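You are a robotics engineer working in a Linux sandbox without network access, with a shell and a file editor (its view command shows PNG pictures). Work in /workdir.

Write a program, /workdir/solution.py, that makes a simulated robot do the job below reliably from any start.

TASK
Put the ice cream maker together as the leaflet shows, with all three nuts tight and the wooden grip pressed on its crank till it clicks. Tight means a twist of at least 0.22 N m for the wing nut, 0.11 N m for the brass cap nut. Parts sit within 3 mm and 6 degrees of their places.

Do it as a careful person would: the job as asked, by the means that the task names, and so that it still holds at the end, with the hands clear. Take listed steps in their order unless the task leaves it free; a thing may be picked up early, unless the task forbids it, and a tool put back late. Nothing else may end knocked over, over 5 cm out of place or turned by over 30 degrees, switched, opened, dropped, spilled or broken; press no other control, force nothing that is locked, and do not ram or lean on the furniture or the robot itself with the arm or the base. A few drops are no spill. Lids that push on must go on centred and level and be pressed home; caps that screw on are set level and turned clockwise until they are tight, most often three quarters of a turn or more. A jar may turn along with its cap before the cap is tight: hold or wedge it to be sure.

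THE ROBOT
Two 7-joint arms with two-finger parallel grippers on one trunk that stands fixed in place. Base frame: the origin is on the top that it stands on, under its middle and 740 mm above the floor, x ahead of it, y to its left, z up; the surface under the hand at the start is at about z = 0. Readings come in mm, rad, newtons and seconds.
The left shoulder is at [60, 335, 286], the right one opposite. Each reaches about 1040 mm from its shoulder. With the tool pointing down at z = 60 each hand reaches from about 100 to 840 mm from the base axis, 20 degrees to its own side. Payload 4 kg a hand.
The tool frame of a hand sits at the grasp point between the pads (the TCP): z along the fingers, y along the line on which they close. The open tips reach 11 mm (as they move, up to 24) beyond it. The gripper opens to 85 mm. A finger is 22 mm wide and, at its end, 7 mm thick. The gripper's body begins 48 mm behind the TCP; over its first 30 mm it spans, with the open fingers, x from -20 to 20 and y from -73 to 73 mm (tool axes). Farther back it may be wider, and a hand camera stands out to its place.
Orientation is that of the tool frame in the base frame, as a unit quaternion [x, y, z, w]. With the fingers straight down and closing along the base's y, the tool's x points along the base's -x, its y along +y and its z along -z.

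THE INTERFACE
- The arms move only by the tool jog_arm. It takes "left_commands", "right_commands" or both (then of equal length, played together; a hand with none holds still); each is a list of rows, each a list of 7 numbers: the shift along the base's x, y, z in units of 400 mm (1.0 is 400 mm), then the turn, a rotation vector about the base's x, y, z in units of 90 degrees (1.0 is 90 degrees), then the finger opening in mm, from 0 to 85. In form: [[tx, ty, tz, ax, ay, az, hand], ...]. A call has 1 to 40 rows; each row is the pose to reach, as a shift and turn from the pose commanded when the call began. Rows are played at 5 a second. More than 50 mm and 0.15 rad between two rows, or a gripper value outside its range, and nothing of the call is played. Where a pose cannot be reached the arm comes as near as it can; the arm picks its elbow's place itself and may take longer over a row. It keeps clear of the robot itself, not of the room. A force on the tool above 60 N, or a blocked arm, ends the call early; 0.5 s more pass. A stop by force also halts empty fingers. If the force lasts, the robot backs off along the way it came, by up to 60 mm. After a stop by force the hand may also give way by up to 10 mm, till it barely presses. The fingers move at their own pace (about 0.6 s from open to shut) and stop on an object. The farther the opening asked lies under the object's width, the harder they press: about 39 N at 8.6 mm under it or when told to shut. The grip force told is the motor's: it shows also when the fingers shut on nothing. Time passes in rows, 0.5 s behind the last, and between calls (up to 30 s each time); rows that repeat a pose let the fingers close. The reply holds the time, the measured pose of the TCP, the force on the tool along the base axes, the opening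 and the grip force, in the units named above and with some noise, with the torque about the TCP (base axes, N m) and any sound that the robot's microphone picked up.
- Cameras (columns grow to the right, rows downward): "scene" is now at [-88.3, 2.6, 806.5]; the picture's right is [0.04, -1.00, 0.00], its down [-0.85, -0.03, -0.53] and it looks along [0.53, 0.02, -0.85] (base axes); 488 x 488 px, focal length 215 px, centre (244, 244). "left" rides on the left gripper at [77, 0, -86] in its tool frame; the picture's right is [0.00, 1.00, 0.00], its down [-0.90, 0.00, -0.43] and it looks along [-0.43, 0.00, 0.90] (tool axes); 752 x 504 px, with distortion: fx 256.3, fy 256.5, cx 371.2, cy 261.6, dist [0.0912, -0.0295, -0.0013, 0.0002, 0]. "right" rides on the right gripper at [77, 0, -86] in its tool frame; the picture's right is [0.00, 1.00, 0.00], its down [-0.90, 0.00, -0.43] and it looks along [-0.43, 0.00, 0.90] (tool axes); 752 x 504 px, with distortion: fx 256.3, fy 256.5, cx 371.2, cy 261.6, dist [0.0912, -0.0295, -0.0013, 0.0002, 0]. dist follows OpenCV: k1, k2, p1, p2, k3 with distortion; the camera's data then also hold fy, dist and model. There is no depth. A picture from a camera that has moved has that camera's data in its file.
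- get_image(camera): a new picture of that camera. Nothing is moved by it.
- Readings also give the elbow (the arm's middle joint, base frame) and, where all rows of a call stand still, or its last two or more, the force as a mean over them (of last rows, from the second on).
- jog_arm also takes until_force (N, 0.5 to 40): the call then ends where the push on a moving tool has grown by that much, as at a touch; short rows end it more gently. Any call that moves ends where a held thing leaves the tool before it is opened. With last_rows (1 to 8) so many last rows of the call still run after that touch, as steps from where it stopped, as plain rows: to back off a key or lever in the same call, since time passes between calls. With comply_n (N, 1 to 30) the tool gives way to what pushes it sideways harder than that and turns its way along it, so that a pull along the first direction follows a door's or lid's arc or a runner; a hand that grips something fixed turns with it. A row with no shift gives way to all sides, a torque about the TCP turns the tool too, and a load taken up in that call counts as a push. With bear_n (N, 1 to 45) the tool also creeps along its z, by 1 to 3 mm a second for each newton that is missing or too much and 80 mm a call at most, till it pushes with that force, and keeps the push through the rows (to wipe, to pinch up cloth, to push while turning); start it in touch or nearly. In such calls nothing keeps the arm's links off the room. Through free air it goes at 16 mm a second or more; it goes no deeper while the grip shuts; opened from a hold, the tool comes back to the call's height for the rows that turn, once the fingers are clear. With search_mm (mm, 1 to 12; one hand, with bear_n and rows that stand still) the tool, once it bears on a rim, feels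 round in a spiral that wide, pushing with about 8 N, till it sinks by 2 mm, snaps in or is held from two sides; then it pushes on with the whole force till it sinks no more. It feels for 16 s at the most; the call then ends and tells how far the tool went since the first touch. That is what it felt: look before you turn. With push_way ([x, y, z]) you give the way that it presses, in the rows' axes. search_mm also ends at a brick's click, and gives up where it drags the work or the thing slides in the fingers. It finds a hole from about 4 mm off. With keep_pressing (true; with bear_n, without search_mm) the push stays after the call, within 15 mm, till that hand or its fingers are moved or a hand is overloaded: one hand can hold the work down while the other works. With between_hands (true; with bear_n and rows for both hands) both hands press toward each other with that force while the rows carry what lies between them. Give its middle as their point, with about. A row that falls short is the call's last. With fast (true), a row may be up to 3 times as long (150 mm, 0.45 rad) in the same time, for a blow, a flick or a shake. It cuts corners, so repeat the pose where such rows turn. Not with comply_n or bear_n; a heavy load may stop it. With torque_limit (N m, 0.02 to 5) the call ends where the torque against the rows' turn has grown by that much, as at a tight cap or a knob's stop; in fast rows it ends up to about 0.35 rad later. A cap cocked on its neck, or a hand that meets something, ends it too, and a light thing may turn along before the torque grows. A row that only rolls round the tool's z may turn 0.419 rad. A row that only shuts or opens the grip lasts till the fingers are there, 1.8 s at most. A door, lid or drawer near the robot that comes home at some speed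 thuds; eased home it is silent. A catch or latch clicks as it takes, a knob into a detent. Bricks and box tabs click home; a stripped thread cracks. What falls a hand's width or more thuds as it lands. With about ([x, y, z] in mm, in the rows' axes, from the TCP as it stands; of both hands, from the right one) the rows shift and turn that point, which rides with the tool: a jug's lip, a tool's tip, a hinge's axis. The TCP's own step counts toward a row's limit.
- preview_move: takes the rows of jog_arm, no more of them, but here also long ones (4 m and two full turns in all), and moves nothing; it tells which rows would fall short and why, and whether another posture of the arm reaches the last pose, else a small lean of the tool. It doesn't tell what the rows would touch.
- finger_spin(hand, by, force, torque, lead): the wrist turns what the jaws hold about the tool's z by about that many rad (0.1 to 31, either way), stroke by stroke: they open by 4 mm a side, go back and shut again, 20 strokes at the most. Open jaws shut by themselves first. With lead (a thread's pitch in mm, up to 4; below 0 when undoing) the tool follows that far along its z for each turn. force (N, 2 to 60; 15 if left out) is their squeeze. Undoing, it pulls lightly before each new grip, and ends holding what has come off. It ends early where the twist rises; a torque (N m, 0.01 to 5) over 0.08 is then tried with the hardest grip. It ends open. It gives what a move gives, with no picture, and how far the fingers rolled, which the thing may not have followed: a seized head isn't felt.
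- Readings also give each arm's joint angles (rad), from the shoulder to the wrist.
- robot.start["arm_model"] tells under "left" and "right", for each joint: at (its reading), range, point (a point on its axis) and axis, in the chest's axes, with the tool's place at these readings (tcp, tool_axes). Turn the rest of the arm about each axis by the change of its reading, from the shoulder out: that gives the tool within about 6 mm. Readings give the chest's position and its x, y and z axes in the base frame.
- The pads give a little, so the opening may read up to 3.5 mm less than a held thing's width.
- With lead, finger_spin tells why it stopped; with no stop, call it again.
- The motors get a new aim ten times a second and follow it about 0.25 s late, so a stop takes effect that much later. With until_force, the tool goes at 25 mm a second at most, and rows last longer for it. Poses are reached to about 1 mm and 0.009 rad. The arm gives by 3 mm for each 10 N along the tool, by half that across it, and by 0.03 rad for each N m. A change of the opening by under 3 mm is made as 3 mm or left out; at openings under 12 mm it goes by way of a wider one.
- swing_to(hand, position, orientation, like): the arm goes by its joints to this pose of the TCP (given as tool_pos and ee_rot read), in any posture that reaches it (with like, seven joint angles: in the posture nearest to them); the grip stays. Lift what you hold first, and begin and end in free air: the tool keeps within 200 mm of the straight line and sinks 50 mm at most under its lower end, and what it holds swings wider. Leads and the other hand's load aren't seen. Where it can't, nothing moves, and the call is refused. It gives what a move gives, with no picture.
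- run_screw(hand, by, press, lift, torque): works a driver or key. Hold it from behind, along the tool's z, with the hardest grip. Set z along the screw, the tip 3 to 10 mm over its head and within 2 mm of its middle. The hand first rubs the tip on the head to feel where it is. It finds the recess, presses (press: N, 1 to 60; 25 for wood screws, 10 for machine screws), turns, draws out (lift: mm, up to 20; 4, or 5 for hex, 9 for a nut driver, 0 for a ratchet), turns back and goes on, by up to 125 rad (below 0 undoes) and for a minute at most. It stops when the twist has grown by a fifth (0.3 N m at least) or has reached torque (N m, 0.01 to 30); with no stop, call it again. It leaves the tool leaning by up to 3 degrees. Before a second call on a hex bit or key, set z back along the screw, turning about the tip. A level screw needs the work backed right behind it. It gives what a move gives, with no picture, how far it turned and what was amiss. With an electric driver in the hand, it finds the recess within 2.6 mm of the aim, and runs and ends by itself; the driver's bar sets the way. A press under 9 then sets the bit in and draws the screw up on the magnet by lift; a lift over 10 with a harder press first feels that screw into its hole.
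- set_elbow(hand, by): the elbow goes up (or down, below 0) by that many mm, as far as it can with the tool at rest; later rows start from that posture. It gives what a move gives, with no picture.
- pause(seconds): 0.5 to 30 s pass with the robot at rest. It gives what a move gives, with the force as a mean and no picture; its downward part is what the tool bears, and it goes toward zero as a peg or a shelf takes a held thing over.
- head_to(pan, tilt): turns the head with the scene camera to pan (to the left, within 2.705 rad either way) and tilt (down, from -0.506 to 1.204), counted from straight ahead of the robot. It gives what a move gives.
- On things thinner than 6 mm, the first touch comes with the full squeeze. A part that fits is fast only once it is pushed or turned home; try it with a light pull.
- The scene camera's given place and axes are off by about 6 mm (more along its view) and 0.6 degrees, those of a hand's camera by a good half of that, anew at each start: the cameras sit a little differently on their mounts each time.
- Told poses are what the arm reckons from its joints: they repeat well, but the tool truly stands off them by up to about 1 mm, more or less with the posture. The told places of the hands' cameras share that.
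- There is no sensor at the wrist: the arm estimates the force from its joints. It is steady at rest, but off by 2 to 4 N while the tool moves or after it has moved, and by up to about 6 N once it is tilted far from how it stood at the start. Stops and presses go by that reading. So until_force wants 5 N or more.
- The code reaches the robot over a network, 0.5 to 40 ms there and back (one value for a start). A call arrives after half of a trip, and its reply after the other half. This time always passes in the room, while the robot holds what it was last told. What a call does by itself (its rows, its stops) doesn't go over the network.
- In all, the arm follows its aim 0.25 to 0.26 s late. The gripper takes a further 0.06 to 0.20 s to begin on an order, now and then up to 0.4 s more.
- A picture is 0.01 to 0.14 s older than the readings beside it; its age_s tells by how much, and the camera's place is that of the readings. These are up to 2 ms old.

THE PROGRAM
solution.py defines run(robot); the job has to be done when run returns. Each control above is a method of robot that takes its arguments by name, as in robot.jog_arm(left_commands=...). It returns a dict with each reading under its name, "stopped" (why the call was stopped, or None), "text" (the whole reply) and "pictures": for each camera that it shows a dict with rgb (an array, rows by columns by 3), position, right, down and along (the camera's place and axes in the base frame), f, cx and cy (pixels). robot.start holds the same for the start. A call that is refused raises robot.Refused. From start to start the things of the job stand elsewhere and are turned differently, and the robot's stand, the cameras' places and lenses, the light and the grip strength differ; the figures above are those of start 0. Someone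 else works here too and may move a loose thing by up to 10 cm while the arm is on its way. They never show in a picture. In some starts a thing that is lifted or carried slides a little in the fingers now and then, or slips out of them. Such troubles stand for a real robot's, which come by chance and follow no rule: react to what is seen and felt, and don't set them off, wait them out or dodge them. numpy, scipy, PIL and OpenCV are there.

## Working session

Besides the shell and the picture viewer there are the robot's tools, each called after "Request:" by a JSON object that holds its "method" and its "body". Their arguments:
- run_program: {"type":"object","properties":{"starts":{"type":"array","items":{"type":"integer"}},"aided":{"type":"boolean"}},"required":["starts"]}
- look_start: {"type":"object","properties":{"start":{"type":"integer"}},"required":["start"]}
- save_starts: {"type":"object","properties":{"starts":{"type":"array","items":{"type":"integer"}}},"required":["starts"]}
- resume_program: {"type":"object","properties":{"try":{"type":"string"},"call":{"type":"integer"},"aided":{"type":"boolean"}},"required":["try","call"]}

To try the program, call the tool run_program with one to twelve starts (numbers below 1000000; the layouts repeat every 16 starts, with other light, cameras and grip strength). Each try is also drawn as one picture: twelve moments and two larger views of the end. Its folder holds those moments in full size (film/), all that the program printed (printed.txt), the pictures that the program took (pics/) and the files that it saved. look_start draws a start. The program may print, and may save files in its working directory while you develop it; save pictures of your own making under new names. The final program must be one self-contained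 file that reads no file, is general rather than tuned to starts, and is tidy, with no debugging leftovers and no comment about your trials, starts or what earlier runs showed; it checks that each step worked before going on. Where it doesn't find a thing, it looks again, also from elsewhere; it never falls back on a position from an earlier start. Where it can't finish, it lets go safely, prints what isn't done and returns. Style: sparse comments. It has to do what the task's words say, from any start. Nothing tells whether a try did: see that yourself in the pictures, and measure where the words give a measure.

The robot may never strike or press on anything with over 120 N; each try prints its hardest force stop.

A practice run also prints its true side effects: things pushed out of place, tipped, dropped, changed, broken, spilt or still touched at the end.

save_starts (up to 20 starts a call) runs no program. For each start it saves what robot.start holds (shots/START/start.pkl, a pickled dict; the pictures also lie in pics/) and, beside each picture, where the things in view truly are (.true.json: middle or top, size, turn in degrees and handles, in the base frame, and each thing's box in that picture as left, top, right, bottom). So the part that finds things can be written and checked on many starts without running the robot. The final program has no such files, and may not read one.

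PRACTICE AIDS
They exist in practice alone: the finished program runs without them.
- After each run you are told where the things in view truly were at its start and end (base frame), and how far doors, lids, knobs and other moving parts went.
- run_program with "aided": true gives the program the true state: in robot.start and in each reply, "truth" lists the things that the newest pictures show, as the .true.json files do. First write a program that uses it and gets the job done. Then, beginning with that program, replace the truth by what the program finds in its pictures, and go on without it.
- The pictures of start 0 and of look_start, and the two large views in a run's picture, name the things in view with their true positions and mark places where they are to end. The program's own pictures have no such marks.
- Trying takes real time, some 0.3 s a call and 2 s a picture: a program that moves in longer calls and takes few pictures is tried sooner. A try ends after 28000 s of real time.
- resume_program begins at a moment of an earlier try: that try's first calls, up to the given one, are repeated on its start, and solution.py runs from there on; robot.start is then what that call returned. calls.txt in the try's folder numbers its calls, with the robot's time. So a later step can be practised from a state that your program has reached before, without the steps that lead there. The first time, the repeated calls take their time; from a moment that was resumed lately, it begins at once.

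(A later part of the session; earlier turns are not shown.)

```bash
cd /workdir; cat src/a_math.py src/b_shape.py src/c_view.py src/d_arm.py
```

```text
"""Puts the ice cream maker together: can, dasher, lid, frame, wing nuts, crank, cap nut, grip.

Lengths are mm and angles rad. A pose is a 4 x 4 matrix in the base frame.
"""
import functools
import itertools
from typing import NamedTuple

import cv2
import numpy as np
from scipy.ndimage import map_coordinates
from scipy.optimize import least_squares
from scipy.spatial import ConvexHull, cKDTree
from scipy.spatial.transform import Rotation

EX, EY, EZ = np.eye(3)
DEG = np.pi / 180
HANDS = ("left", "right")


class Trouble(Exception):
    """A step did not work."""


# ---------------------------------------------------------------- poses

def norm(v):
    return np.linalg.norm(v, axis=-1)


def unit(v):
    v = np.asarray(v, float)
    return v / np.maximum(norm(v), 1e-12)[..., None]


def wrap(angle, period=2 * np.pi):
    return (angle + period / 2) % period - period / 2


def heading(v):
    return np.arctan2(v[1], v[0])


def level(angle):
    return np.array([np.cos(angle), np.sin(angle), 0.0])


def between(a, b):
    return np.arccos(np.clip(unit(a) @ unit(b), -1, 1))


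def turn(rotvec):
    return Rotation.from_rotvec(rotvec).as_matrix()


def rotvec_of(R):
    return Rotation.from_matrix(R[:3, :3]).as_rotvec()


def pose(p=(0, 0, 0), R=None):
    T = np.eye(4)
    T[:3, 3] = p
    if R is not None:
        T[:3, :3] = R[:3, :3]
    return T


def upright(p, yaw=0.0):
    return pose(p, turn(yaw * EZ))


def axes(z, x):
    """The rotation with this z axis and its x axis nearest to x."""
    z = unit(z)
    y = unit(np.cross(z, x))
    return np.stack([np.cross(y, z), y, z], axis=-1)


def inverse(T):
    return pose(-T[:3, :3].T @ T[:3, 3], T[:3, :3].T)


def apply(T, X):
    return np.asarray(X, float) @ T[:3, :3].T + T[:3, 3]


def shifted(T, d):
    return pose(T[:3, 3] + d, T)


def turned(T, rotvec, about):
    R = turn(rotvec)
    return pose(about + R @ (T[:3, 3] - about), R @ T[:3, :3])


def gap(A, B):
    """Distance and angle between two poses."""
    return norm(A[:3, 3] - B[:3, 3]), norm(rotvec_of(A[:3, :3] @ B[:3, :3].T))


def tool_down(p, yaw=0.0, lean=0.0, side=0.0):
    """The tool pointing down with its camera looking towards yaw; lean lowers the camera."""
    return pose(p, turn(yaw * EZ) @ np.diag([-1.0, 1, -1]) @ turn(-lean * EY) @ turn(side * EX))


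def grid(*ranges):
    return np.stack(np.meshgrid(*ranges, indexing="ij"), -1).reshape(-1, len(ranges))


# ---------------------------------------------------------------- shapes

def ring(radius, z, sides=32, at=(0, 0)):
    a = np.arange(sides) * 2 * np.pi / sides
    r = radius * (1 + (np.pi / sides) ** 2 / 3)
    return np.c_[at[0] + r * np.cos(a), at[1] + r * np.sin(a), np.full(sides, z)]


def lathe(*profile, sides=32, at=(0, 0)):
    return np.concatenate([ring(r, z, sides, at) for r, z in profile])


def box(x0, x1, y0, y1, z0, z1):
    return grid([x0, x1], [y0, y1], [z0, z1]).astype(float)


class Shape:
    """A union of convex solids, with outlines drawn on faces that look up (marks) or down."""

    def __init__(self, solids, marks=(), undersides=()):
        self.solids = solids
        self.points = np.concatenate(solids)
        self.bounds = [(s.min(0), s.max(0)) for s in (self.points, *solids)]
        self.middle = sum(self.bounds[0]) / 2
        self.planes, edges = [], []
        for solid in solids:
            hull = ConvexHull(solid)
            normals = hull.equations[:, :3]
            self.planes.append(np.unique(hull.equations.round(5), axis=0))
            for i, (corners, others) in enumerate(zip(hull.simplices, hull.neighbors)):
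                for k, j in enumerate(others):
                    if j > i and normals[i] @ normals[j] < 0.9999:
                        a, b = solid[np.delete(corners, k)]
                        edges.append([a, b, normals[i], normals[j]])
        for loops, facing in ((marks, EZ), (undersides, -EZ)):
            for loop in loops:
                edges += [[a, b, facing, 0 * EZ] for a, b in zip(loop, np.roll(loop, 1, 0))]
        self.a, self.b, self.n1, self.n2 = np.array(edges).transpose(1, 0, 2)
        self.sharp = np.sum(self.n1 * self.n2, 1) < 0.6

    def skins(self):
        return [np.r_[solid, surface([solid], 40)] for solid in self.solids]

    def meets(self, X, radius):
        """Whether any of the balls about these points touches the shape."""
        def within(low, high):
            k = np.all((X + radius[:, None] > low) & (X - radius[:, None] < high), 1)
            return X[k], radius[k]

        X, radius = within(*self.bounds[0])
        for planes, bounds in zip(self.planes, self.bounds[1:]) if len(X) else ():
            Y, r = within(*bounds)
            if np.any((Y @ planes[:, :3].T + planes[:, 3]).max(1) < r):
                return True
        return False

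    def hides(self, X, eye, shrink=0.3):
        """Which of the points lie behind or within a solid, seen from eye."""
        hidden = np.zeros(len(X), bool)
        sight = unit(X - eye)
        for planes, (low, high) in zip(self.planes, self.bounds[1:]):
            to_middle = (low + high) / 2 - eye
            if not np.any(to_middle @ to_middle - (sight @ to_middle) ** 2 < norm(high - low) ** 2 / 4):
                continue
            here = X @ planes[:, :3].T + planes[:, 3] + shrink
            slope = (planes[:, :3] @ eye + planes[:, 3] + shrink) - here
            t = -here / np.where(np.abs(slope) < 1e-9, 1e-9, slope)
            enter = np.where(slope < 0, t, 0).max(1)
            leave = np.where(slope >= 0, t, 1).min(1)
            hidden |= np.maximum(enter, 0) < np.minimum(leave, 1)
        return hidden

    def outline(self, eye, step):
        """Points about step apart on the edges that show from eye, and their directions."""
        sight = unit(eye - (self.a + self.b) / 2)
        f1, f2 = np.sum(sight * self.n1, 1), np.sum(sight * self.n2, 1)
        shown = np.flatnonzero((f1 * f2 < 0) | self.sharp & (np.maximum(f1, f2) > 0.1))
        along = self.b[shown] - self.a[shown]
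        length = norm(np.cross(along, sight[shown]))
        ends = np.cumsum(length)
        if len(ends) == 0 or ends[-1] < step:
            return np.zeros((0, 3)), np.zeros((0, 3))
        s = np.arange(step / 2, ends[-1], step)
        k = np.searchsorted(ends, s)
        X = self.b[shown][k] - along[k] * ((ends[k] - s) / length[k])[:, None]
        free = ~self.hides(X, eye)
        return X[free], unit(along[k][free])


def surface(solids, spacing):
    """Points about spacing apart all over the solids' faces."""
    found = list(solids)
    for solid in solids:
        for corners in solid[ConvexHull(solid).simplices]:
            n = int(norm(corners - np.roll(corners, 1, 0)).max() / spacing * 1.5) + 1
            share = grid(*[np.linspace(0, 1, n + 1)] * 2)
            found.append(corners[0] + share[share.sum(1) < 1.001] @ (corners[1:] - corners[0]))
    found = np.concatenate(found)
    return found[np.unique(np.round(found / spacing), axis=0, return_index=True)[1]]


def rod(a, b, radius):
    along = pose(a, axes(b - a, [0.3, 0.5, 0.8]))
    return apply(along, lathe((radius, -radius), (radius, norm(b - a) + radius), sides=8))


def tip_reach(width):
    """How far the finger tips stand out beyond the TCP at this opening."""
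    return np.sqrt(57.15 ** 2 - (width / 2 - 4.9) ** 2) - 32.2


@functools.cache
def gripper_shape(width):
    y, z = width / 2, tip_reach(width)
    half = [box(-11, 11, y, y + 7.5, z - 38, z),
            box(-8, 8, y + 6, y + 14, z - 46, z - 14),
            np.r_[box(-19, 19, y, y + 13, z - 52, z - 39), box(-19, 19, 6, 20, -84, -74)],
            np.r_[box(-14, 14, y + 10, y + 32, z - 58, z - 43), box(-14, 14, 20, 30 + y, -92, -80)]]
    return Shape(half + [s * [1, -1, 1] for s in half]
                 + [box(-11, 11, -16, 16, -90, -48), box(-30, 30, -40, 40, -100, -58)])


WRIST = [box(60, 100, -15, 15, -124, -81), box(30, 70, -10, 10, -125, -100), box(-57, -30, -17, 17, -128, -90),
         box(0, 85, -45, 45, -170, -140), lathe((38, -75), (45, -170), sides=12)]


@functools.cache
def hand_balls(width):
    """Balls (x, y, z, radius) that cover the hand at this opening, with a margin."""
    solids = gripper_shape(width).solids
    groups = ((solids[0:8:4], 5, 0.8), (solids[1:8:4], 7, 2.5), (solids[2:4] + solids[6:] + WRIST, 16, 7))
    balls = []
    for group, spacing, radius in groups:
        X = np.concatenate([surface(group, spacing), *group])
        balls.append(np.c_[X, np.full(len(X), radius)])
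    return np.concatenate(balls)

# ---------------------------------------------------------------- pictures

NOMINAL_MOUNT = pose([77, 0, -86.5], axes([-0.4297, 0, 0.903], EY))

# Straight stretches of one open finger's outline, in the tool frame: from, to, points on it.
FINGER_EDGES = (
    (6.40, -42.61, 10.72, -6.90, -42.60, 10.62, 5),
    (-10.53, -42.60, 6.67, -10.65, -42.58, -24.95, 8),
    (10.04, -48.03, 8.91, 9.88, -43.36, 9.13, 3),
    (7.25, -55.97, -22.40, 7.14, -55.96, -7.69, 6),
    (7.20, -66.58, -33.27, 7.15, -61.75, -31.46, 4),
    (12.15, -72.15, -55.05, 12.25, -73.70, -42.18, 8),
    (17.10, -30.41, -48.15, 17.26, -21.86, -58.16, 8),
    (10.35, -14.35, -48.63, 10.40, -8.62, -48.66, 5),
    (10.37, -6.88, -48.90, 10.31, -1.30, -50.37, 4),
    (12.20, -69.40, -34.84, 12.13, -67.47, -34.63, 2),
    (12.25, -73.67, -38.92, 12.11, -71.40, -35.52, 3),
    (16.04, -52.84, -35.87, 11.84, -53.77, -28.92, 3),
    (7.99, -22.11, -53.34, 8.91, -17.70, -51.00, 4),
)
USUAL_TINT = np.array([-0.07, -0.16])
HUE_AND_LIGHT = np.c_[1.6 * (np.eye(3) - 1 / 3), np.full(3, 1 / 3)].astype(np.float32)


# Ranges of View.tones, counted from those of the table.
COLOURS = {
    "table": ((-0.02, 0.02), (-0.02, 0.02), (-0.6, 0.4)),
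    "pail": ((-0.25, -0.11), (-0.12, 0.04), (-2.0, 0.1)),
    "red": ((0.55, 1.5), (-0.1, 0.2), (-1.8, 0.0)),
    "steel": ((0.03, 0.11), (0.12, 0.25), (-1.2, 0.8)),
    "bright": ((0.03, 0.09), (0.12, 0.25), (-0.2, 0.8)),
    "dark": ((0.0, 0.12), (0.11, 0.25), (-2.0, -0.5)),
    "brass": ((0.1, 0.5), (-2.0, -0.33), (-1.0, 0.8)),
    "beech": ((0.16, 0.34), (-0.3, -0.16), (-0.4, 0.6)),
    "board": ((0.19, 0.3), (-0.18, 0.0), (-0.6, 0.4)),
    "paper": ((0.06, 0.12), (0.03, 0.09), (-0.1, 0.7)),
}


def sample(image, uv):
    return map_coordinates(image, [uv[..., 1], uv[..., 0]], order=1, mode="nearest")


def told_camera(picture):
    return pose(picture["position"], axes(picture["along"], picture["right"]))


class View:
    """A picture with its camera's pose; for a hand camera also the tool's pose and opening."""

    def __init__(self, picture, camera, tool=None, width=85.0, robot=(), tint=USUAL_TINT):
        self.picture, self.camera, self.tool, self.width = picture, camera, tool, width
        self.robot, self.tint = robot, tint
        self.eye = camera[:3, 3]
        self.rgb = picture["rgb"]
        self.size = np.array(self.rgb.shape[1::-1])
        self.f = np.array([picture["f"], picture.get("fy", picture["f"])])
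        self.centre = np.array([picture["cx"], picture["cy"]]) - 0.5
        self.dist = np.array(picture.get("dist", np.zeros(5)), float)
        self.gripper = None if tool is None else gripper_shape(round(width))
        self.cache = {}

    def project(self, X, camera=None):
        camera = self.camera if camera is None else camera
        c = (X - camera[:3, 3]) @ camera[:3, :3]
        depth = np.maximum(c[..., 2], 1e-3)
        x, y = np.clip(c[..., 0] / depth, -1.8, 1.8), np.clip(c[..., 1] / depth, -1.4, 1.4)
        k1, k2, p1, p2 = self.dist[:4]
        r = x * x + y * y
        g = 1 + k1 * r + k2 * np.minimum(r, 3.2) ** 2
        return self.centre + self.f * np.stack([x * g + 2 * p1 * x * y + p2 * (r + 2 * x * x),
                                                y * g + p1 * (r + 2 * y * y) + 2 * p2 * x * y], -1)

    def rays(self, uv):
        d = (np.asarray(uv, float).reshape(-1, 1, 2) - self.centre) / self.f
        d = cv2.undistortPointsIter(d, np.eye(3), self.dist, None, None, (3, 30, 1e-7))[:, 0]
        return unit(np.c_[d, np.ones(len(d))] @ self.camera[:3, :3].T)

    def on_plane(self, uv, z):
        d = self.rays(uv)
        return self.eye + d * ((z - self.eye[2]) / np.minimum(d[:, 2], -1e-3))[:, None]

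    def inside(self, uv, border=4):
        return np.all((uv > border) & (uv < self.size - 1 - border), -1)

    def cover(self, things):
        """For each pixel, about how far away the nearest of these things is."""
        depth = np.full(self.rgb.shape[:2], np.inf, np.float32)
        patches = []
        for shape, T in things:
            for skin in shape.skins:
                X = apply(T, skin)
                X = X[(X - self.eye) @ self.camera[:3, 2] > 0.3 * norm(X - self.eye)]
                if len(X) > 3:
                    patches.append((norm(X - self.eye).min(), cv2.convexHull(self.project(X).astype(np.int32))))
        for distance, hull in sorted(patches, key=lambda patch: -patch[0]):
            cv2.fillConvexPoly(depth, hull, float(distance))
        return cv2.erode(depth, np.ones((5, 5)))

    def robot_cover(self):
        return self.cover(self.robot)

    def before(self, X, depth):
        """Which points are in the picture and nearer than depth, and their pixels."""
        uv = self.project(X)
        free = self.inside(uv) & ((X - self.eye) @ self.camera[:3, 2] > 15)
        u, v = np.round(uv[free]).astype(int).T
        free[free] = norm(X[free] - self.eye) < depth[v, u]
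        return free, uv

    def shows(self, X, others=()):
        """Which points are in the picture and not hidden by the robot or by other things."""
        free = self.before(X, self.robot_cover)[0]
        blockers = list(others) if self.tool is None else [(self.gripper, self.tool), *others]
        for shape, T in blockers:
            into = inverse(T)
            free[free] = ~shape.hides(apply(into, X[free]), apply(into, self.eye), -0.4)
        return free

    def tones(self):
        """Logarithms of red over green, blue over green, and green."""
        c = np.log(cv2.GaussianBlur(self.rgb.astype(np.float32), (0, 0), 0.8) + 4)
        return np.dstack([c[..., 0] - c[..., 1], c[..., 2] - c[..., 1], c[..., 1]])

    def colour(self, name):
        """How well each pixel fits one of COLOURS."""
        if name not in self.cache:
            some = self.tones[::4, ::4]
            table = some[(norm(some[..., :2] - self.tint) < 0.03) & (some[..., 2] > 4.2), 2]
            light = np.median(table) if len(table) > 500 else 5.1
            tones = self.tones - np.float32([*self.tint, light])
            low, high = np.float32(COLOURS[name]).T
            beyond = np.maximum(np.maximum(low - tones, tones - high), 0) / np.float32([0.035, 0.035, 0.2])
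            self.cache[name] = np.exp(-0.5 * np.sum(beyond ** 2, 2))
        return self.cache[name]

    def tensor(self, blur):
        """Products of the colour gradients, with changes of hue counted more than of light."""
        if blur not in self.cache:
            c = cv2.GaussianBlur(self.rgb.astype(np.float32), (0, 0), blur)
            scale = np.hypot(blur, 1) / 8 / (cv2.GaussianBlur(c, (0, 0), 6) + 25)
            gx, gy = (cv2.Sobel(c, -1, i, 1 - i) * scale @ HUE_AND_LIGHT for i in (1, 0))
            self.cache[blur] = np.dstack([(a * b).sum(2) for a, b in ((gx, gx), (gx, gy), (gy, gy))])
        return self.cache[blur]

    def edge(self, uv, n, blur=0.7):
        """Strength of an edge that crosses the normals n at the pixels uv."""
        flat = uv.reshape(-1, uv.shape[-2], 2).astype(np.float32)
        J = cv2.remap(self.tensor(blur), flat, None, cv2.INTER_LINEAR).reshape(*uv.shape[:-1], 3)
        x, y = n[..., 0], n[..., 1]
        across = J[..., 0] * x * x + 2 * J[..., 1] * x * y + J[..., 2] * y * y
        return np.sqrt(np.maximum(across - 1.5 * (J[..., 0] + J[..., 2] - across), 0))

    def contour(self, shape, T, others=(), step=3.0):
        """The shape's visible edge points (base frame), their pixels and normals there."""
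        eye = apply(inverse(T), self.eye)
        X, along = shape.outline(eye, step * norm(eye - shape.points.mean(0)) / self.f[0])
        X, along = apply(T, X), along @ T[:3, :3].T
        free = self.shows(X, others)
        X, along = X[free], along[free]
        uv = self.project(X)
        return X, uv, unit(self.project(X + 0.1 * along) - uv)[:, ::-1] * [1, -1]


def table_tint(views):
    """The table's hue as one camera shows it: the one that has the boards' hue beside it."""
    X = grid(np.arange(100.0, 700, 6), np.arange(-350.0, 350, 6), [0])
    hues = np.concatenate([v.tones[tuple(v.project(X[v.shows(X)]).astype(int).T[::-1])][:, :2] for v in views])
    bins = np.arange(-0.7025, 0.7, 0.005)
    votes = np.histogram2d(*hues.T, [bins, bins])[0]
    boards = np.roll(cv2.GaussianBlur(votes, (0, 0), 7), (-44, 10), (0, 1))
    tints = grid(bins[1:], bins[1:]) - 0.0025
    votes = cv2.GaussianBlur(votes, (0, 0), 3) * np.sqrt(boards + 0.01)
    return tints[(votes.ravel() * np.exp(-(norm(tints - USUAL_TINT) / 0.3) ** 2)).argmax()]


def finger_mount(views):
    """Where a hand camera sits in the tool frame, from the outline of its open fingers."""
    ends = np.array(FINGER_EDGES)
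    X = np.concatenate([np.linspace(e[:3], e[3:6], int(e[6])) for e in ends])
    along = np.repeat(unit(ends[:, 3:6] - ends[:, :3]), ends[:, 6].astype(int), 0)
    X, along = np.r_[X, X * [1, -1, 1]], np.r_[along, along * [-1, 1, -1]]
    grey = np.mean([cv2.cvtColor(v.rgb, cv2.COLOR_RGB2GRAY) for v in views], 0, dtype=np.float32)

    def mount(x):
        return NOMINAL_MOUNT @ pose(x[:3], turn(x[3:6]))

    def pixels(x, points=X):
        return views[0].project(points, mount(x))

    x = np.zeros(7)
    n = unit(pixels(x, X + 0.1 * along) - pixels(x))[:, ::-1] * [1, -1]
    shifts = grid(*[np.arange(-10.0, 10.1)] * 3)
    uv = views[0].project(X - (shifts @ NOMINAL_MOUNT[:3, :3].T)[:, None], NOMINAL_MOUNT)
    soft = cv2.GaussianBlur(np.sqrt(grey), (0, 0), 1.5)
    contrast = np.clip(sample(soft, uv + 2.5 * n) - sample(soft, uv - 2.5 * n), -1, 2)
    x[:3] = shifts[contrast.sum(1).argmax()]
    grey = cv2.GaussianBlur(grey, (0, 0), 0.8)
    for reach in (6, 3, 2):
        uv, s = pixels(x), np.arange(-reach - 1, reach + 1.01, 0.25)
        line = uv[:, None] + s[:, None] * n[:, None]
        profile = sum(sample(grey, line + k * (n[:, ::-1] * [1, -1])[:, None]) for k in (-1, 0, 1)) / 3
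        rise = profile[:, 8:] - profile[:, :-8]
        top = rise.max(1, keepdims=True)
        weight = np.exp((rise - top) / (0.08 * np.abs(top) + 1e-6))
        found = uv + n * (weight @ s[4:-4] / weight.sum(1))[:, None]
        good = (top[:, 0] > np.maximum(12, rise[:, [0, -1]].max(1))) & views[0].inside(uv)

        def misses(y):
            across = (np.sum((pixels(y) - found) * n, 1) + y[6])[good]
            return np.r_[across / 0.3, y[:3] / 4, y[3:6] / 0.006, y[6] / 0.5]

        x = least_squares(misses, x, loss="cauchy", x_scale=[1, 1, 1, 0.01, 0.01, 0.01, 1]).x
    return mount(x)


# ---------------------------------------------------------------- fitting shapes to pictures

EDGE = 0.02


def moved_by(T, x):
    return pose(T[:3, 3] + x[:3], turn(x[3:6]) @ T[:3, :3])


def support(shape, T, views, others=()):
    """The share of the shape's visible outline that lies on edges of the pictures."""
    hits = []
    for view in views:
        X, uv, n = view.contour(shape, T, others)
        if len(X):
            line = uv[:, None] + np.array([-3.0, -0.7, 0, 0.7, 3])[:, None] * n[:, None]
            e = view.edge(line, n[:, None])
            peak = e[:, 1:4].max(1)
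            hits.append(np.clip((peak - e[:, [0, 4]].min(1)) / EDGE, 0, 1))
    hits = np.concatenate(hits) if hits else []
    return float(np.sum(hits) / (len(hits) + 8))


def refine(shape, T, views, prior, others=(), reaches=(6, 4, 3, 2, 1.5)):
    """Moves the pose till the shape's outline lies on the pictures' edges.

    prior(T) gives residuals, in standard deviations, for what else is known of the pose.
    """
    for reach in reaches:
        seen = []
        s = np.arange(-reach - 0.5, reach + 0.51, 0.5)
        for view in views:
            X, uv, n = view.contour(shape, T, others)
            if len(X) < 4:
                continue
            line = uv[:, None] + s[:, None] * n[:, None]
            side = (n[:, ::-1] * [1, -1])[:, None]
            e = sum(view.edge(line + k * side, n[:, None]) for k in (-1.2, 0, 1.2)) / 3
            before, mid, after = e[:, :-2], e[:, 1:-1], e[:, 2:]
            peaks = (mid >= before) & (mid > after) & (mid > 0.35 * EDGE)
            value = peaks * mid / (mid + 2 * EDGE) * np.exp(-(s[1:-1] / reach) ** 2)
            k = (np.arange(len(X)), value.argmax(1))
            bend = np.minimum(before[k] - 2 * mid[k] + after[k], -1e-9)
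            offset = s[1:-1][k[1]] + 0.25 * np.clip((before[k] - after[k]) / bend, -1, 1)
            weight = peaks[k] * np.minimum(mid[k] / (1.5 * EDGE), 1)
            seen.append((view, apply(inverse(T), X), uv + offset[:, None] * n, n, weight))
        if not seen:
            break
        weight = np.concatenate([item[4] for item in seen])

        def misses(x):
            U = moved_by(T, x)
            return np.concatenate([np.sum((v.project(apply(U, X)) - uv) * n, 1)
                                   for v, X, uv, n, _ in seen] + [prior(U)])

        for _ in range(3):
            r = misses(np.zeros(6))
            steps = np.diag([0.05] * 3 + [5e-4] * 3)
            J = np.stack([(misses(d) - r) / d.max() for d in steps], 1)
            w = np.ones(len(r))
            w[:len(weight)] = 0.5 * weight / (1 + (r[:len(weight)] / (0.3 * reach)) ** 2)
            H = J.T @ (J * w[:, None]) + np.diag([0.02] * 3 + [20.0] * 3)
            T = moved_by(T, -np.linalg.solve(H, J.T @ (w * r)))
    return T


def slide(shape, T, views, shifts, others=(), blur=1.5):
    """The best of these shifts of the pose, and how well the outline meets edges there."""
    total, count = np.zeros(len(shifts)), 8
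    for view in views:
        X, uv, n = view.contour(shape, T, others, step=4.0)
        if len(X):
            e = view.edge(view.project(X + shifts[:, None]), n, blur)
            total += (e / (e + 1.5 * EDGE)).sum(1)
            count += len(X)
    k = total.argmax()
    return total[k] / count, shifted(T, shifts[k])


def spread(radius, step, heights=(0.0,)):
    line = np.arange(-round(radius / step), round(radius / step) + 1) * step
    shifts = grid(line, line, heights)
    return shifts[norm(shifts[:, :2]) <= radius + 0.1]


def near(T0, shift, angle):
    """A prior: within these deviations of T0, along and about the base axes."""
    return lambda T: np.r_[(T[:3, 3] - T0[:3, 3]) / shift, rotvec_of(T @ inverse(T0)) / angle]


# ---------------------------------------------------------------- arms

def spin(axis, angles):
    return turn(np.multiply.outer(angles, axis))


def zyz(R):
    return (np.arctan2(R[:, 1, 2], R[:, 0, 2]), np.arccos(np.clip(R[:, 2, 2], -1, 1)),
            np.arctan2(R[:, 2, 1], -R[:, 2, 0]))


class Arm:
    """Kinematics of one arm, for choosing postures."""

    def __init__(self, model, chest):
        self.at = np.array(model["at"])
        self.point = np.array(model["point"]) + chest
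        self.axis = unit(model["axis"])
        self.low, self.high = np.array(model["range"]).T
        self.tool = pose(np.array(model["tcp"]) + chest, np.array(model["tool_axes"]).T)
        tools, joints, ways = self.forward(np.zeros((1, 7)))
        self.rest = tools[0, :3, :3]
        self.sign = np.sign(ways[0].sum(1))
        self.shoulder = np.r_[joints[0, 0, :2], joints[0, 1, 2]]
        self.upper, self.fore, self.hand = np.diff(np.r_[joints[0, [1, 3, 5], 2], tools[0, 2, 3]])

    def forward(self, q):
        """Tool poses, joint places and joint axes for rows of joint angles."""
        R, t = np.tile(np.eye(3), (len(q), 1, 1)), np.zeros((len(q), 3))
        joints, ways = [], []
        for i in range(7):
            joints.append(R @ self.point[i] + t)
            ways.append(R @ self.axis[i])
            R = R @ spin(self.axis[i], q[:, i] - self.at[i])
            t = joints[-1] - R @ self.point[i]
        T = np.tile(np.eye(4), (len(q), 1, 1))
        T[:, :3, :3], T[:, :3, 3] = R @ self.tool[:3, :3], R @ self.tool[:3, 3] + t
        return T, np.stack(joints, 1), np.stack(ways, 1)

    def tool_at(self, q):
        return self.forward(q[None])[0][0]

    def room(self, q):
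        return np.minimum(q - self.low, self.high - q)

    def cost(self, q):
        """How near rows of joint angles are to limits and to stretched joints."""
        return (8 * np.sum(np.maximum(0.45 - self.room(q), 0) ** 2, 1) + 0.06 * np.sum(q[:, [0, 2, 4]] ** 2, 1)
                + 6 * np.maximum(0.7 - q[:, 3], 0) ** 2 + 4 * np.maximum(0.35 - np.abs(q[:, 5]), 0))

    def postures(self, T, swivels=np.arange(-75, 76, 15) * DEG):
        """Joint angles that reach the pose with the elbow up, each with a cost."""
        swivel, shoulder_flip, wrist_flip = grid(swivels, [0, 1], [0, 1]).T
        wrist = np.tile(T[:3, 3] - self.hand * T[:3, 2] - self.shoulder, (len(swivel), 1))
        if not 215 < norm(wrist[0]) < self.upper + self.fore + 5:
            return np.zeros((0, 7)), np.zeros(0)
        for _ in range(3):
            d = np.minimum(norm(wrist), self.upper + self.fore - 0.5)[:, None]
            n = unit(wrist)
            up = unit(EZ - n * n[:, 2:])
            ahead = (d * d + self.upper ** 2 - self.fore ** 2) / (2 * d)
            out = np.cos(swivel)[:, None] * up + np.sin(swivel)[:, None] * np.cross(n, up)
            elbow = ahead * n + np.sqrt(np.maximum(self.upper ** 2 - ahead ** 2, 1)) * out
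            e1, e2 = unit(elbow), unit(d * n - elbow)
            R = axes(e1, e2)
            bend = np.arccos(np.clip(np.sum(e1 * e2, 1), -1, 1))
            rest = (R @ spin(EY, bend)).transpose(0, 2, 1) @ T[:3, :3] @ self.rest.T
            q = np.stack([*zyz(R), bend, *zyz(rest)], 1)
            for first, flip in ((0, shoulder_flip), (4, wrist_flip)):
                q[:, [first, first + 2]] += np.pi * flip[:, None]
                q[:, first + 1] *= 1 - 2 * flip
            q = wrap(q * self.sign)
            error = self.forward(q)[0][:, :3, 3] - T[:3, 3]
            wrist = wrist - error
        good = (norm(error) < 4) & (self.room(q).min(1) > 0.04) & (q[:, 3] > 0.25)
        cost = self.cost(q) + 0.8 * swivel ** 2 + 0.3 * wrist_flip
        order = np.flatnonzero(good)[np.argsort(cost[good])]
        return q[order], cost[order]

    def strain(self, places, pointing):
        """A quick estimate of the postures' cost for many places and directions of the tool."""
        wrist = places - self.hand * pointing - self.shoulder
        d = norm(wrist)[..., None]
        ahead = (d * d + self.upper ** 2 - self.fore ** 2) / (2 * d)
        n = wrist / d
        elbow = ahead * n + np.sqrt(np.maximum(self.upper ** 2 - ahead ** 2, 1)) * unit(EZ - n * n[..., 2:])
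        bend = np.arccos(np.clip(np.sum(unit(wrist - elbow) * pointing, -1), -1, 1))
        d = d[..., 0]
        cost = ((d - 520) / 210) ** 4 + 12 * np.maximum(bend - 1.6, 0) ** 2 + 4 * np.maximum(0.35 - bend, 0)
        return np.where((d > 235) & (d < self.upper + self.fore - 6) & (bend < 2.45), cost, np.inf)

    def towards(self, q, T, stiff=300.0):
        """Moves the joints from q as near to the pose as they get; stiff weighs the angles."""
        far, angle = gap(T, self.tool_at(q))
        weight = np.repeat([1, stiff], 3)
        for k in [*range(int(far / 30 + angle / 0.2) + 1, 0, -1), 1, 1, 1]:
            tools, joints, ways = self.forward(q[None])
            miss = np.r_[T[:3, 3] - tools[0, :3, 3], rotvec_of(T @ inverse(tools[0]))] * weight
            J = np.c_[np.cross(ways[0], tools[0, :3, 3] - joints[0]), ways[0]].T * weight[:, None]
            free = np.clip(self.room(q) / 0.3, 0.15, 1)
            step = free * (J.T @ np.linalg.solve(J * free @ J.T + 100 * np.eye(6), miss / k))
            q = np.clip(q + step / max(1, np.abs(step).max() / 0.3), self.low + 0.05, self.high - 0.05)
            q[3] = max(q[3], 0.25)
        return q

    def follow(self, q, T):
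        """The posture that a straight move from q to the pose ends in, or None."""
        q = self.towards(q, T)
        far, angle = gap(T, self.tool_at(q))
        return q if far < 1 and angle < 0.01 else None

    def links(self, q):
        """The middle of the upper arm, the elbow, the wrist and the flange, for rows of angles."""
        tools, joints, _ = self.forward(q)
        return np.concatenate([joints[:, [2, 3, 5]], (tools[:, :3, 3] - 190 * tools[:, :3, 2])[:, None]], 1)
```

```bash
cd /workdir; cat src/e_parts.py src/f_find.py
```

```text
# ---------------------------------------------------------------- the parts
# Each has its z along its axis, upwards as assembled, and its origin at its underside.

STUD_X, STUD_TOP, RIM_Z, LUG_Z = 110.0, 207.0, 160.0, 180.0


def both_sides(*solids):
    return [s * [k, 1, 1] for s in solids for k in (1, -1)]


def plate(corners, half):
    return np.array([(x, y, z) for x, z in corners for y in (-half, half)], float)


PAIL = Shape([lathe((84, 0), (100, RIM_Z), sides=48),
              *both_sides(box(94, 124, -16, 16, 166, LUG_Z),
                          lathe((4, LUG_Z), (4, STUD_TOP), sides=16, at=(STUD_X, 0)))],
             [ring(88, RIM_Z, 48)])
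CAN = Shape([lathe((50, 0), (50, 145), sides=48)], [ring(47.8, 145, 48)])
DASHER = Shape([lathe((1.5, 0), (3.5, 3), (3.5, 10), sides=12), lathe((5, 10), (5, 184.5), sides=16),
                box(-3.8, 3.8, -3.8, 3.8, 184.5, 196.5),
                lathe((2.8, 196.5), (2.8, 207), sides=12),
                *[box(-43, 43, -1.5, 1.5, z - 3, z + 3) for z in (13.5, 48.3, 83.3)],
                *[box(-2, 2, -38, 38, z - 3, z + 3) for z in (14, 115.7)],
                *[box(-2.7, 2.7, y - 3.5, y + 3.5, 12, 119) for y in (-40.5, 40.5)]])
LID = Shape([lathe((47.3, 0), (47.3, 8), sides=48), lathe((53, 8), (53, 11), sides=48), lathe((14.5, 11), (14.5, 26))],
            [ring(5.5, 26)])
FRAME = Shape([box(-102, 102, -11, 11, 0, 10), lathe((17.5, 0), (17.5, 22)),
               *both_sides(lathe((15, 0), (15, 11), at=(STUD_X, 0)))],
              [ring(5.5, 22), *both_sides(ring(4.6, 11, at=(STUD_X, 0)))])
WING_NUT = Shape([lathe((8.5, 0), (8.5, 15), sides=24),
                  *both_sides(plate([(8, 2.5), (10.5, 2.8), (19.4, 16.3), (18, 24), (11.2, 23), (8, 15.5)], 1.7))],
                 [ring(4, 15, 16)], [ring(4, 0, 16)])
CRANK = Shape([box(-11, 11, -11, 11, 0, 12), box(11, 75, -8, 8, 0, 8), lathe((4, 8), (4, 33), (3, 36), sides=16, at=(65, 0))],
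              [np.array([(4.3, 4.3, 12), (-4.3, 4.3, 12), (-4.3, -4.3, 12), (4.3, -4.3, 12)])])
CAP_NUT = Shape([lathe((11.8, 0), (11.8, 15), (8.5, 18.2), (4, 19.9), (0.1, 20.3))], [ring(11.8, 15)])
GRIP = Shape([lathe((10, 0), (10, 30)), lathe(*[(13.3 * np.cos(a), 38 + 13.3 * np.sin(a)) for a in np.arange(-48, 54, 14.4) * DEG])],
             [ring(8, 48.6)], [ring(4.5, 0, 16)])
SLAB = box(-120, 120, -150, 150, 0, 8)
LABEL = np.array([(-42, -149, 8), (42, -149, 8), (42, -136, 8), (-42, -136, 8)], float)
CAN_BOARD = Shape([SLAB, lathe((40, 8), (40, 19), at=(0, -74))], [LABEL])
FRAME_BOARD = Shape([SLAB, box(-114, -61, -76, -64, 8, 18), box(-114, -61, 64, 76, 8, 18)], [LABEL])
LEAFLET = Shape([np.r_[box(-210, 210, -96, -94, 0, 1), box(-210, 210, 54, 56, 264, 265)],
                 box(-210, 210, -94, 96, 0, 2)])

# The robot's column and the posts of its arms.
STAND = Shape([lathe((44, 0), (44, 85), sides=16), box(-135, 74, -25, 25, 80, 110),
               rod(np.array([0, 0, 120]), np.array([-110, 0, 700]), 22),
               *[lathe((47, 0), (47, 160), (55, 260), (55, 335), sides=16, at=(60, y)) for y in (-330, 330)]])


def staves(profile, count):
    """A hollow wall as convex pieces."""
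    rings = np.array([ring(r, z, count) for r, z in profile])
    return [np.r_[rings[:, k - 1], rings[:, k]] for k in range(count)]


def leaning(tilt, side=90):
    """The upward direction in a thing that leans by tilt degrees, with that side of it raised."""
    return level(side * DEG) * np.sin(tilt * DEG) + EZ * np.cos(tilt * DEG)


class Pinch(NamedTuple):
    """A place for the fingers: they close along way on point, which lies depth behind their tips."""
    point: np.ndarray
    way: np.ndarray
    width: float
    depth: float
    cost: float = 0.0


def all_round(height, width, depth, cost=0.0, radius=0.0):
    return [Pinch(height * EZ + radius * way, way, width, depth, cost)
            for way in ring(1, 0, 24)[:24 if radius else 12]]


class Kind:
    """A sort of thing.

    paint: points within it, by colour. rests: its upward directions when it lies about, the
    usual ones first. folds: how many turns about its axis look alike, 0 for a round thing.
    floor: the usual height of what it lies on. bulk: its shape with its hollows.
    """

    def __init__(self, name, shape, paint, rests=([EZ],), folds=0, floor=4.0, bulk=None, pinches=()):
        self.name, self.shape, self.rests, self.folds, self.floor = name, shape, rests, folds, floor
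        self.bulk, self.pinches = bulk or shape, pinches
        self.paint = {colour: np.reshape(points, (-1, 3)).astype(float) for colour, points in paint.items()}
        self.radius = norm(shape.points - shape.middle).max()

    def skin(self):
        return surface(self.shape.solids, np.clip(self.radius / 8, 4, 10))

    def balls_at(self, T, radius=1.0):
        return np.c_[apply(T, self.skin), np.full(len(self.skin), radius)]

    def lowest(self, T):
        return (T[..., 2, :3] @ self.shape.points.T).min(-1) + T[..., 2, 3]

    def likes(self, rest, upward):
        """The rest, turned about the thing's axis as far as it looks alike, nearest to upward."""
        if self.folds == 0:
            return unit(upward * [1, 1, 0] + 1e-9 * EX) * norm(rest[:2]) + rest[2] * EZ
        return rest * [-1, -1, 1] if self.folds == 2 and rest[:2] @ upward[:2] < 0 else rest

    def nearest(self, rests, upward):
        return max((self.likes(rest, upward) for rest in rests), key=lambda rest: rest @ upward)

    def resting(self, upward, yaw, floor):
        """The pose in which it lies on that level with its middle over the origin."""
        T = pose(R=turn(yaw * EZ) @ axes(upward, EX if abs(upward[0]) < 0.9 else EY).T)
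        return shifted(T, [*-apply(T, self.shape.middle)[:2], floor - self.lowest(T)])

    def yaws(self, upward, step):
        folds = self.folds if upward[2] ** 2 > 0.9999 else 1
        return np.linspace(0, 2 * np.pi / folds, round(2 * np.pi / folds / step), False) if folds else [0.0]

    def twin(self, T, like):
        """Of the poses that look just like T, the one nearest to like."""
        R = T[:3, :3].T @ like[:3, :3]
        yaw = np.arctan2(R[1, 0] - R[0, 1], R[0, 0] + R[1, 1])
        return T @ upright(0, yaw - wrap(yaw, 2 * np.pi / self.folds) if self.folds else yaw)

    def grasps(self):
        """Tool poses in the thing's frame, each with its pinch."""
        poses, pinches, small = [], [], self.radius < 35
        rests = np.array([rest * [k, k, 1] for rest in sum(self.rests, []) for k in (1, -1)])
        for pinch, flip in itertools.product(self.pinches, (1, -1)):
            y = unit(pinch.way) * flip
            ways = turn(np.outer(np.arange(24) * 15 * DEG, y)) @ (EY if y[2] else EZ)
            ways = np.r_[ways, rests[np.abs(rests @ y) < 0.01]]
            balls = np.concatenate([hand_balls(round(pinch.width) + play) for play in ((3, 9) if small else (9,))])
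            for z in -unit(np.unique(ways.round(3), axis=0)):
                R = axes(z, np.cross(y, z))
                for aside in (0, -3.5, 3.5, -6.5, 6.5) if small and z[2] > -0.99 else (0,):
                    G = pose(pinch.point + R @ [aside, 0, pinch.depth - tip_reach(pinch.width)], R)
                    if not self.bulk.meets(apply(G, balls[:, :3]), balls[:, 3]):
                        poses.append(G)
                        pinches.append(pinch._replace(cost=pinch.cost + 0.03 * abs(aside)))
        return np.array(poses), pinches


def on_axis(*heights):
    return np.outer(heights, EZ)


pail_kind = Kind(
    "pail", PAIL,
    {"pail": np.r_[ring(94, RIM_Z, 12), ring(60, 130, 4)], "red": grid([-118, -104, 104, 118], [-9, 9], [176])},
    folds=2, floor=0,
    bulk=Shape(staves([(72, 0), (85, 0), (88, RIM_Z), (101, RIM_Z)], 16) + PAIL.solids[1:]
               + both_sides(plate([(90, 85), (99, 85), (116, 166), (98, 166)], 16))))
leaflet_kind = Kind(
    "leaflet", LEAFLET,
    {"paper": [(x, -96 + 0.57 * z, z) for x, z in grid(np.arange(-200, 201, 80), [10, 90, 170, 255])],
     "table": np.r_[grid(np.arange(-200, 201, 100), [-110, 110], [0]), grid([-224, 224], [-90, 0, 90], [0])]},
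    folds=1, floor=0, bulk=Shape([LEAFLET.points]))
board_paint = {"board": grid(np.arange(-112, 113, 56), np.arange(-130, 141, 54), [8]),
               "paper": grid([-36, 36], [-142], [8])}
board_kinds = [Kind("board", shape, board_paint, folds=1, floor=0) for shape in (CAN_BOARD, FRAME_BOARD)]
can_kind = Kind(
    "can", CAN, {"steel": np.r_[ring(43, 145, 12), ring(22, 145, 4)]}, ([EZ, leaning(8)], [leaning(90)]),
    bulk=Shape(staves([(47.8, 0), (50, 0), (47.8, 145), (50, 145)], 16)), pinches=all_round(135, 2.5, 12, radius=49))
dasher_kind = Kind(
    "dasher", DASHER,
    {"steel": np.r_[on_axis(*range(10, 200, 20)), grid([-36, 36], [0], [13.5, 48.3, 83.3])],
     "beech": grid([0], [-41, 41], [25, 50, 75, 105])},
    ([leaning(90, 45), leaning(90, 135)], [leaning(tilt, side) for tilt in (80, 102) for side in (45, 135)],
     [leaning(tilt, side) for tilt in (15, 30, 45, 62) for side in (0, 45, 90, 135)]),
    folds=2, pinches=all_round(168, 10, 12, 0.3) + all_round(138, 10, 12) + all_round(178, 10, 6, 1.5))
lid_kind = Kind(
    "lid", LID, {"bright": np.r_[ring(46, 10, 12), ring(28, 10, 6)]}, ([EZ], [leaning(8), leaning(160), -EZ]),
    pinches=all_round(19, 29, 6.5) + all_round(21, 29, 4.5, 0.5))
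frame_kind = Kind(
    "frame", FRAME, {"red": np.r_[grid([-119, -90, -60, -30, 30, 60, 90, 119], [-5, 5], [8]), ring(12, 20, 4)]},
    ([EZ, leaning(6, 0)], [leaning(90), leaning(174, 0)]), folds=2, floor=12,
    pinches=[Pinch(13 * EZ, EY, 35, 9), *all_round(17, 35, 5, 0.6)])
crank_kind = Kind(
    "crank", CRANK, {"dark": np.r_[grid([-8, 8], [-8, 8], [10]), grid([20, 35, 50, 71], [-4, 4], [6])]},
    ([EZ], [leaning(90, 90), leaning(90, -90), leaning(160, 0)]), folds=1, floor=8,
    pinches=[Pinch(7 * EZ, EY, 22, 5), Pinch(np.array([30, 0, 5]), EY, 16, 3.5, 0.8)])
cap_kind = Kind(
    "cap nut", CAP_NUT, {"brass": np.r_[ring(7, 10, 6), on_axis(14)]}, ([EZ], [leaning(90), -EZ]),
    pinches=all_round(10, 23.5, 6.5))
grip_kind = Kind(
    "grip", GRIP, {"beech": np.r_[ring(6, 5, 3), ring(6, 20, 3), ring(8, 38, 4), on_axis(44)]},
    ([leaning(85), leaning(72), leaning(99), EZ],), pinches=all_round(38, 26.5, 7) + all_round(12, 20.6, 6))
wing_kind = Kind(
    "wing nut", WING_NUT, {"steel": [(-15, 0, 18), (15, 0, 18), (-10, 0, 10), (10, 0, 10), (0, 0, 4), (0, 0, 11)]},
    ([leaning(90), leaning(127), EZ], [*[leaning(90, side) for side in (70, 80, 100, 110)], -EZ]), folds=2,
    pinches=[Pinch(9 * EZ, EY, 17, 6.5), Pinch(17 * EZ, EX, 38.5, 4.5),
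             *[Pinch(17 * EZ, level(a * DEG), 38, 4.5 + abs(a) / 6.8, 2.0) for a in (-10, 10, -20, 20)],
             *[Pinch(np.array([0, y, 7.5]), EZ, 15, 2.7, 1.0) for y in (-5.5, 5.5)]])


# ---------------------------------------------------------------- their places in the machine
# The pail's frame has its x along the studs and its y towards the label.

CAN_Z, FOOT_Z, LID_Z, FRAME_Z, CRANK_Z, SHAFT_TOP = 16.0, 19.5, 153.0, 181.0, 204.0, 226.5
PIN_X, PIN_FOOT, PIN_TOP = 65.0, 8.0, 36.0
STUD_END, SHAFT_END, PIN_END = 3.2, 2.0, 2.7
SQUARE_PLAY = 8 * DEG
CRANK_YAW = 90 * DEG + SQUARE_PLAY


class Seat(NamedTuple):
    """Where a part may go, from how high it is lowered, and which grasps will do for that."""
    places: np.ndarray
    rise: float
    allows: object


class Thread(NamedTuple):
    """The heights of a nut when set on and when home, and how it is turned."""
    start: float
    home: float
    pitch: float
    squeeze: float
    torque: float


def all_ways(place, count=24, first=0.0):
    return np.array([upright(place, first + k * 2 * np.pi / count) for k in range(count)])


def from_above(degrees, suits=lambda grasp, pinch: True):
    return lambda grasp, pinch: -grasp[2, 2] > np.cos(degrees * DEG) and suits(grasp, pinch)


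THREADS = {wing_kind: Thread(200.6, 193.0, 1.25, 30, 0.4), cap_kind: Thread(222.0, 216.0, 1.0, 15, 0.2)}
SEATS = {
    can_kind: Seat(all_ways(CAN_Z * EZ), 205, from_above(20)),
    dasher_kind: Seat(all_ways(FOOT_Z * EZ, 4, CRANK_YAW), 200,
                      from_above(65, lambda grasp, pinch: pinch.point[2] > 150 and grasp[2, 0] < 0.01)),
    lid_kind: Seat(all_ways(LID_Z * EZ), 95, from_above(10)),
    frame_kind: Seat(all_ways(FRAME_Z * EZ, 2), 65, from_above(20)),
    wing_kind: Seat(np.concatenate([all_ways([x, 0, THREADS[wing_kind].start]) for x in (STUD_X, -STUD_X)]), 35,
                    from_above(1, lambda grasp, pinch: pinch.way[1] == 1)),
    crank_kind: Seat(all_ways(CRANK_Z * EZ, 1, CRANK_YAW), 45, from_above(1, lambda grasp, pinch: pinch.point[0] == 0)),
    cap_kind: Seat(all_ways(THREADS[cap_kind].start * EZ), 35, from_above(1)),
    grip_kind: Seat(all_ways([0, PIN_X, CRANK_Z + PIN_FOOT]), 50, from_above(1, lambda grasp, pinch: pinch.point[2] > 30)),
}


# ---------------------------------------------------------------- finding things

class Scan:
    """What several views show of a patch of the table, on level planes."""

    def __init__(self, views, low, high, step, known=(), table=None):
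        self.views, self.step, self.known = views, step, known
        self.axes = [np.arange(low[i], high[i], step) for i in (0, 1)]
        self.places = grid(*self.axes, [0.0])
        self.size = (len(self.axes[0]), len(self.axes[1]))
        self.covers = [np.minimum(v.robot_cover, v.cover([*known, *([(v.gripper, v.tool)] if v.gripper else [])]))
                       for v in views]
        self.allowed = np.ones(self.size, bool)
        if table is not None:
            self.allowed = (depth_within(table, self.places) > -25).reshape(self.size)
        self.layers = {}

    def layer(self, colour, z):
        """The share of the views in which each place at this height has the colour."""
        z = round(z / self.step / 1.5) * self.step * 1.5
        if (colour, z) not in self.layers:
            X, total, weight = self.places + z * EZ, 0, 0.3
            for view, cover in zip(self.views, self.covers):
                free, uv = view.before(X, cover)
                w = (free * (600 / norm(X - view.eye)) ** 2).reshape(self.size)
                uv = uv.astype(np.float32).reshape(*self.size, 2)
                total, weight = total + w * cv2.remap(view.colour(colour), uv, None, cv2.INTER_LINEAR), weight + w
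            self.layers[colour, z] = np.float32((total + 0.1) / weight)
        return self.layers[colour, z]

    def mean_at(self, colour, points):
        total = 0
        for x, y, z in points:
            shift = np.float32([[1, 0, -round(y / self.step)], [0, 1, -round(x / self.step)]])
            total += cv2.warpAffine(self.layer(colour, z), shift, self.size[::-1], flags=cv2.INTER_NEAREST)
        return total / len(points)

    def matches(self, kind, T, count):
        """The places at which the kind, turned like T, has its colours within it and not around it."""
        score = np.average([self.mean_at(colour, apply(T, points)) for colour, points in kind.paint.items()],
                           0, [len(points) for points in kind.paint.values()]).astype(np.float32)
        ways, corners = ring(1, 0, 10), apply(T, kind.shape.points)
        around = corners[(corners @ ways.T).argmax(0)] + (5 + 1.5 * self.step) * ways
        score = (score - 0.5 * self.mean_at(next(iter(kind.paint)), around)) * self.allowed
        for _ in range(count):
            i, j = np.unravel_index(score.argmax(), self.size)
            yield score[i, j], shifted(T, [self.axes[0][i], self.axes[1][j], 0])
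            cv2.circle(score, (int(j), int(i)), int(20 / self.step) + 2, 0, -1)


def depth_within(polygon, X):
    """How far the points lie within a convex polygon, given by the equations of its sides."""
    return -(X[..., :2] @ polygon[:, :2].T + polygon[:, 2]).max(-1)


def find_table(views):
    scan = Scan(views, (-300, -900), (1100, 800), 10)
    green = cv2.morphologyEx(np.uint8(scan.layer("table", 0) > 0.55), cv2.MORPH_OPEN, np.ones((3, 3)))
    _, labels, stats, _ = cv2.connectedComponentsWithStats(green)
    top = (stats[labels, cv2.CC_STAT_AREA] > 100) & (green > 0)
    if not top.any():
        raise Trouble("the table is not to be seen")
    corners = cv2.boxPoints(cv2.minAreaRect(np.float32(scan.places[top.ravel(), :2])))
    return ConvexHull(corners).equations


def colour_fit(kind, T, views, others=()):
    """The share of the kind's painted points that have their colours in the pictures."""
    values = [0.0]
    for view in views:
        for colour, points in kind.paint.items():
            X = apply(T, points)
            values += list(sample(view.colour(colour), view.project(X[view.shows(X, others)])))
    return float(np.sum(values) / (len(values) - 0.5))


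def likeness(kind, T, views, others=()):
    """From 0 to 1: how well the pictures show such a thing at this pose."""
    return support(kind.shape, T, views, others) * np.sqrt(colour_fit(kind, T, views, others))


def best_views(kind, T, views, others=(), count=3):
    X = apply(T, kind.skin[::len(kind.skin) // 20])
    worth = np.array([v.shows(X, others).mean() / norm(X.mean(0) - v.eye) for v in views])
    return [views[k] for k in np.argsort(-worth)[:count] if worth[k] > 0.35 * worth.max()]


def lying_near(kind, T):
    """A prior for a thing that rests about at this pose."""
    if kind.floor == 0:
        return near(T, np.array([30, 30, 0.3]), np.array([0.002, 0.002, 0.3]))
    return near(T, np.array([15, 15, 5.0]), np.array([0.12, 0.12, 0.3]))


def fitted(kind, T, views, others=()):
    T = refine(kind.shape, T, views, lying_near(kind, T), others)
    return likeness(kind, T, views, others), T


def pinpoint(kind, T, views, others=()):
    """Corrects the place and heading of a thing whose height and tilt are known."""
    return refine(kind.shape, T, views, near(T, np.array([5, 5, 0.2]), np.array([0.004, 0.004, 0.1])), others)


def rivals(kind, T, views, others):
    """Fits that are easily mistaken for this one: turned about, and shifted lengthwise."""
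    views = best_views(kind, T, views, others)
    lengthwise = T[:3, np.ptp(kind.shape.points, axis=0).argmax()] * [1, 1, 0]
    shifts = np.outer(np.linspace(-0.4, 0.4, 101) * kind.radius, lengthwise)
    starts = turned(T, np.pi * EZ, apply(T, kind.shape.middle)), slide(kind.shape, T, views, shifts, others)[1]
    return [fitted(kind, start, views, others) for start in starts]


def search(kind, scan, others=(), enough=0.5):
    """The pose at which the scan shows such a thing best, with its likeness."""
    best = (0.0, None)
    turn_step = np.clip(14 / kind.radius, 6 * DEG, 24 * DEG)
    for rests in kind.rests:
        turns = [kind.resting(upward, yaw, kind.floor) for upward in rests for yaw in kind.yaws(upward, turn_step)]
        count = max(3 if kind.radius < 60 else 1, 10 // len(turns))
        guesses = [found for T in turns for found in scan.matches(kind, T, count)]
        guesses.sort(key=lambda guess: -guess[0])
        slid = []
        for score, T in guesses[:90 if kind.radius < 60 else 30]:
            views = best_views(kind, T, scan.views, others)
            if score > max(0.12, 0.55 * guesses[0][0]) and views:
                edges, T = slide(kind.shape, T, views, spread(2 * scan.step, scan.step / 2), others)
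                slid.append((edges * np.sqrt(score), T, views))
        fits = [fitted(kind, T, views, others) for _, T, views in sorted(slid, key=lambda item: -item[0])[:6]]
        best = max([best, *fits], key=lambda fit: fit[0])
        if best[1] is not None:
            best = max(best, *rivals(kind, best[1], scan.views, others), key=lambda fit: fit[0])
        if best[0] > enough:
            break
    return best
```

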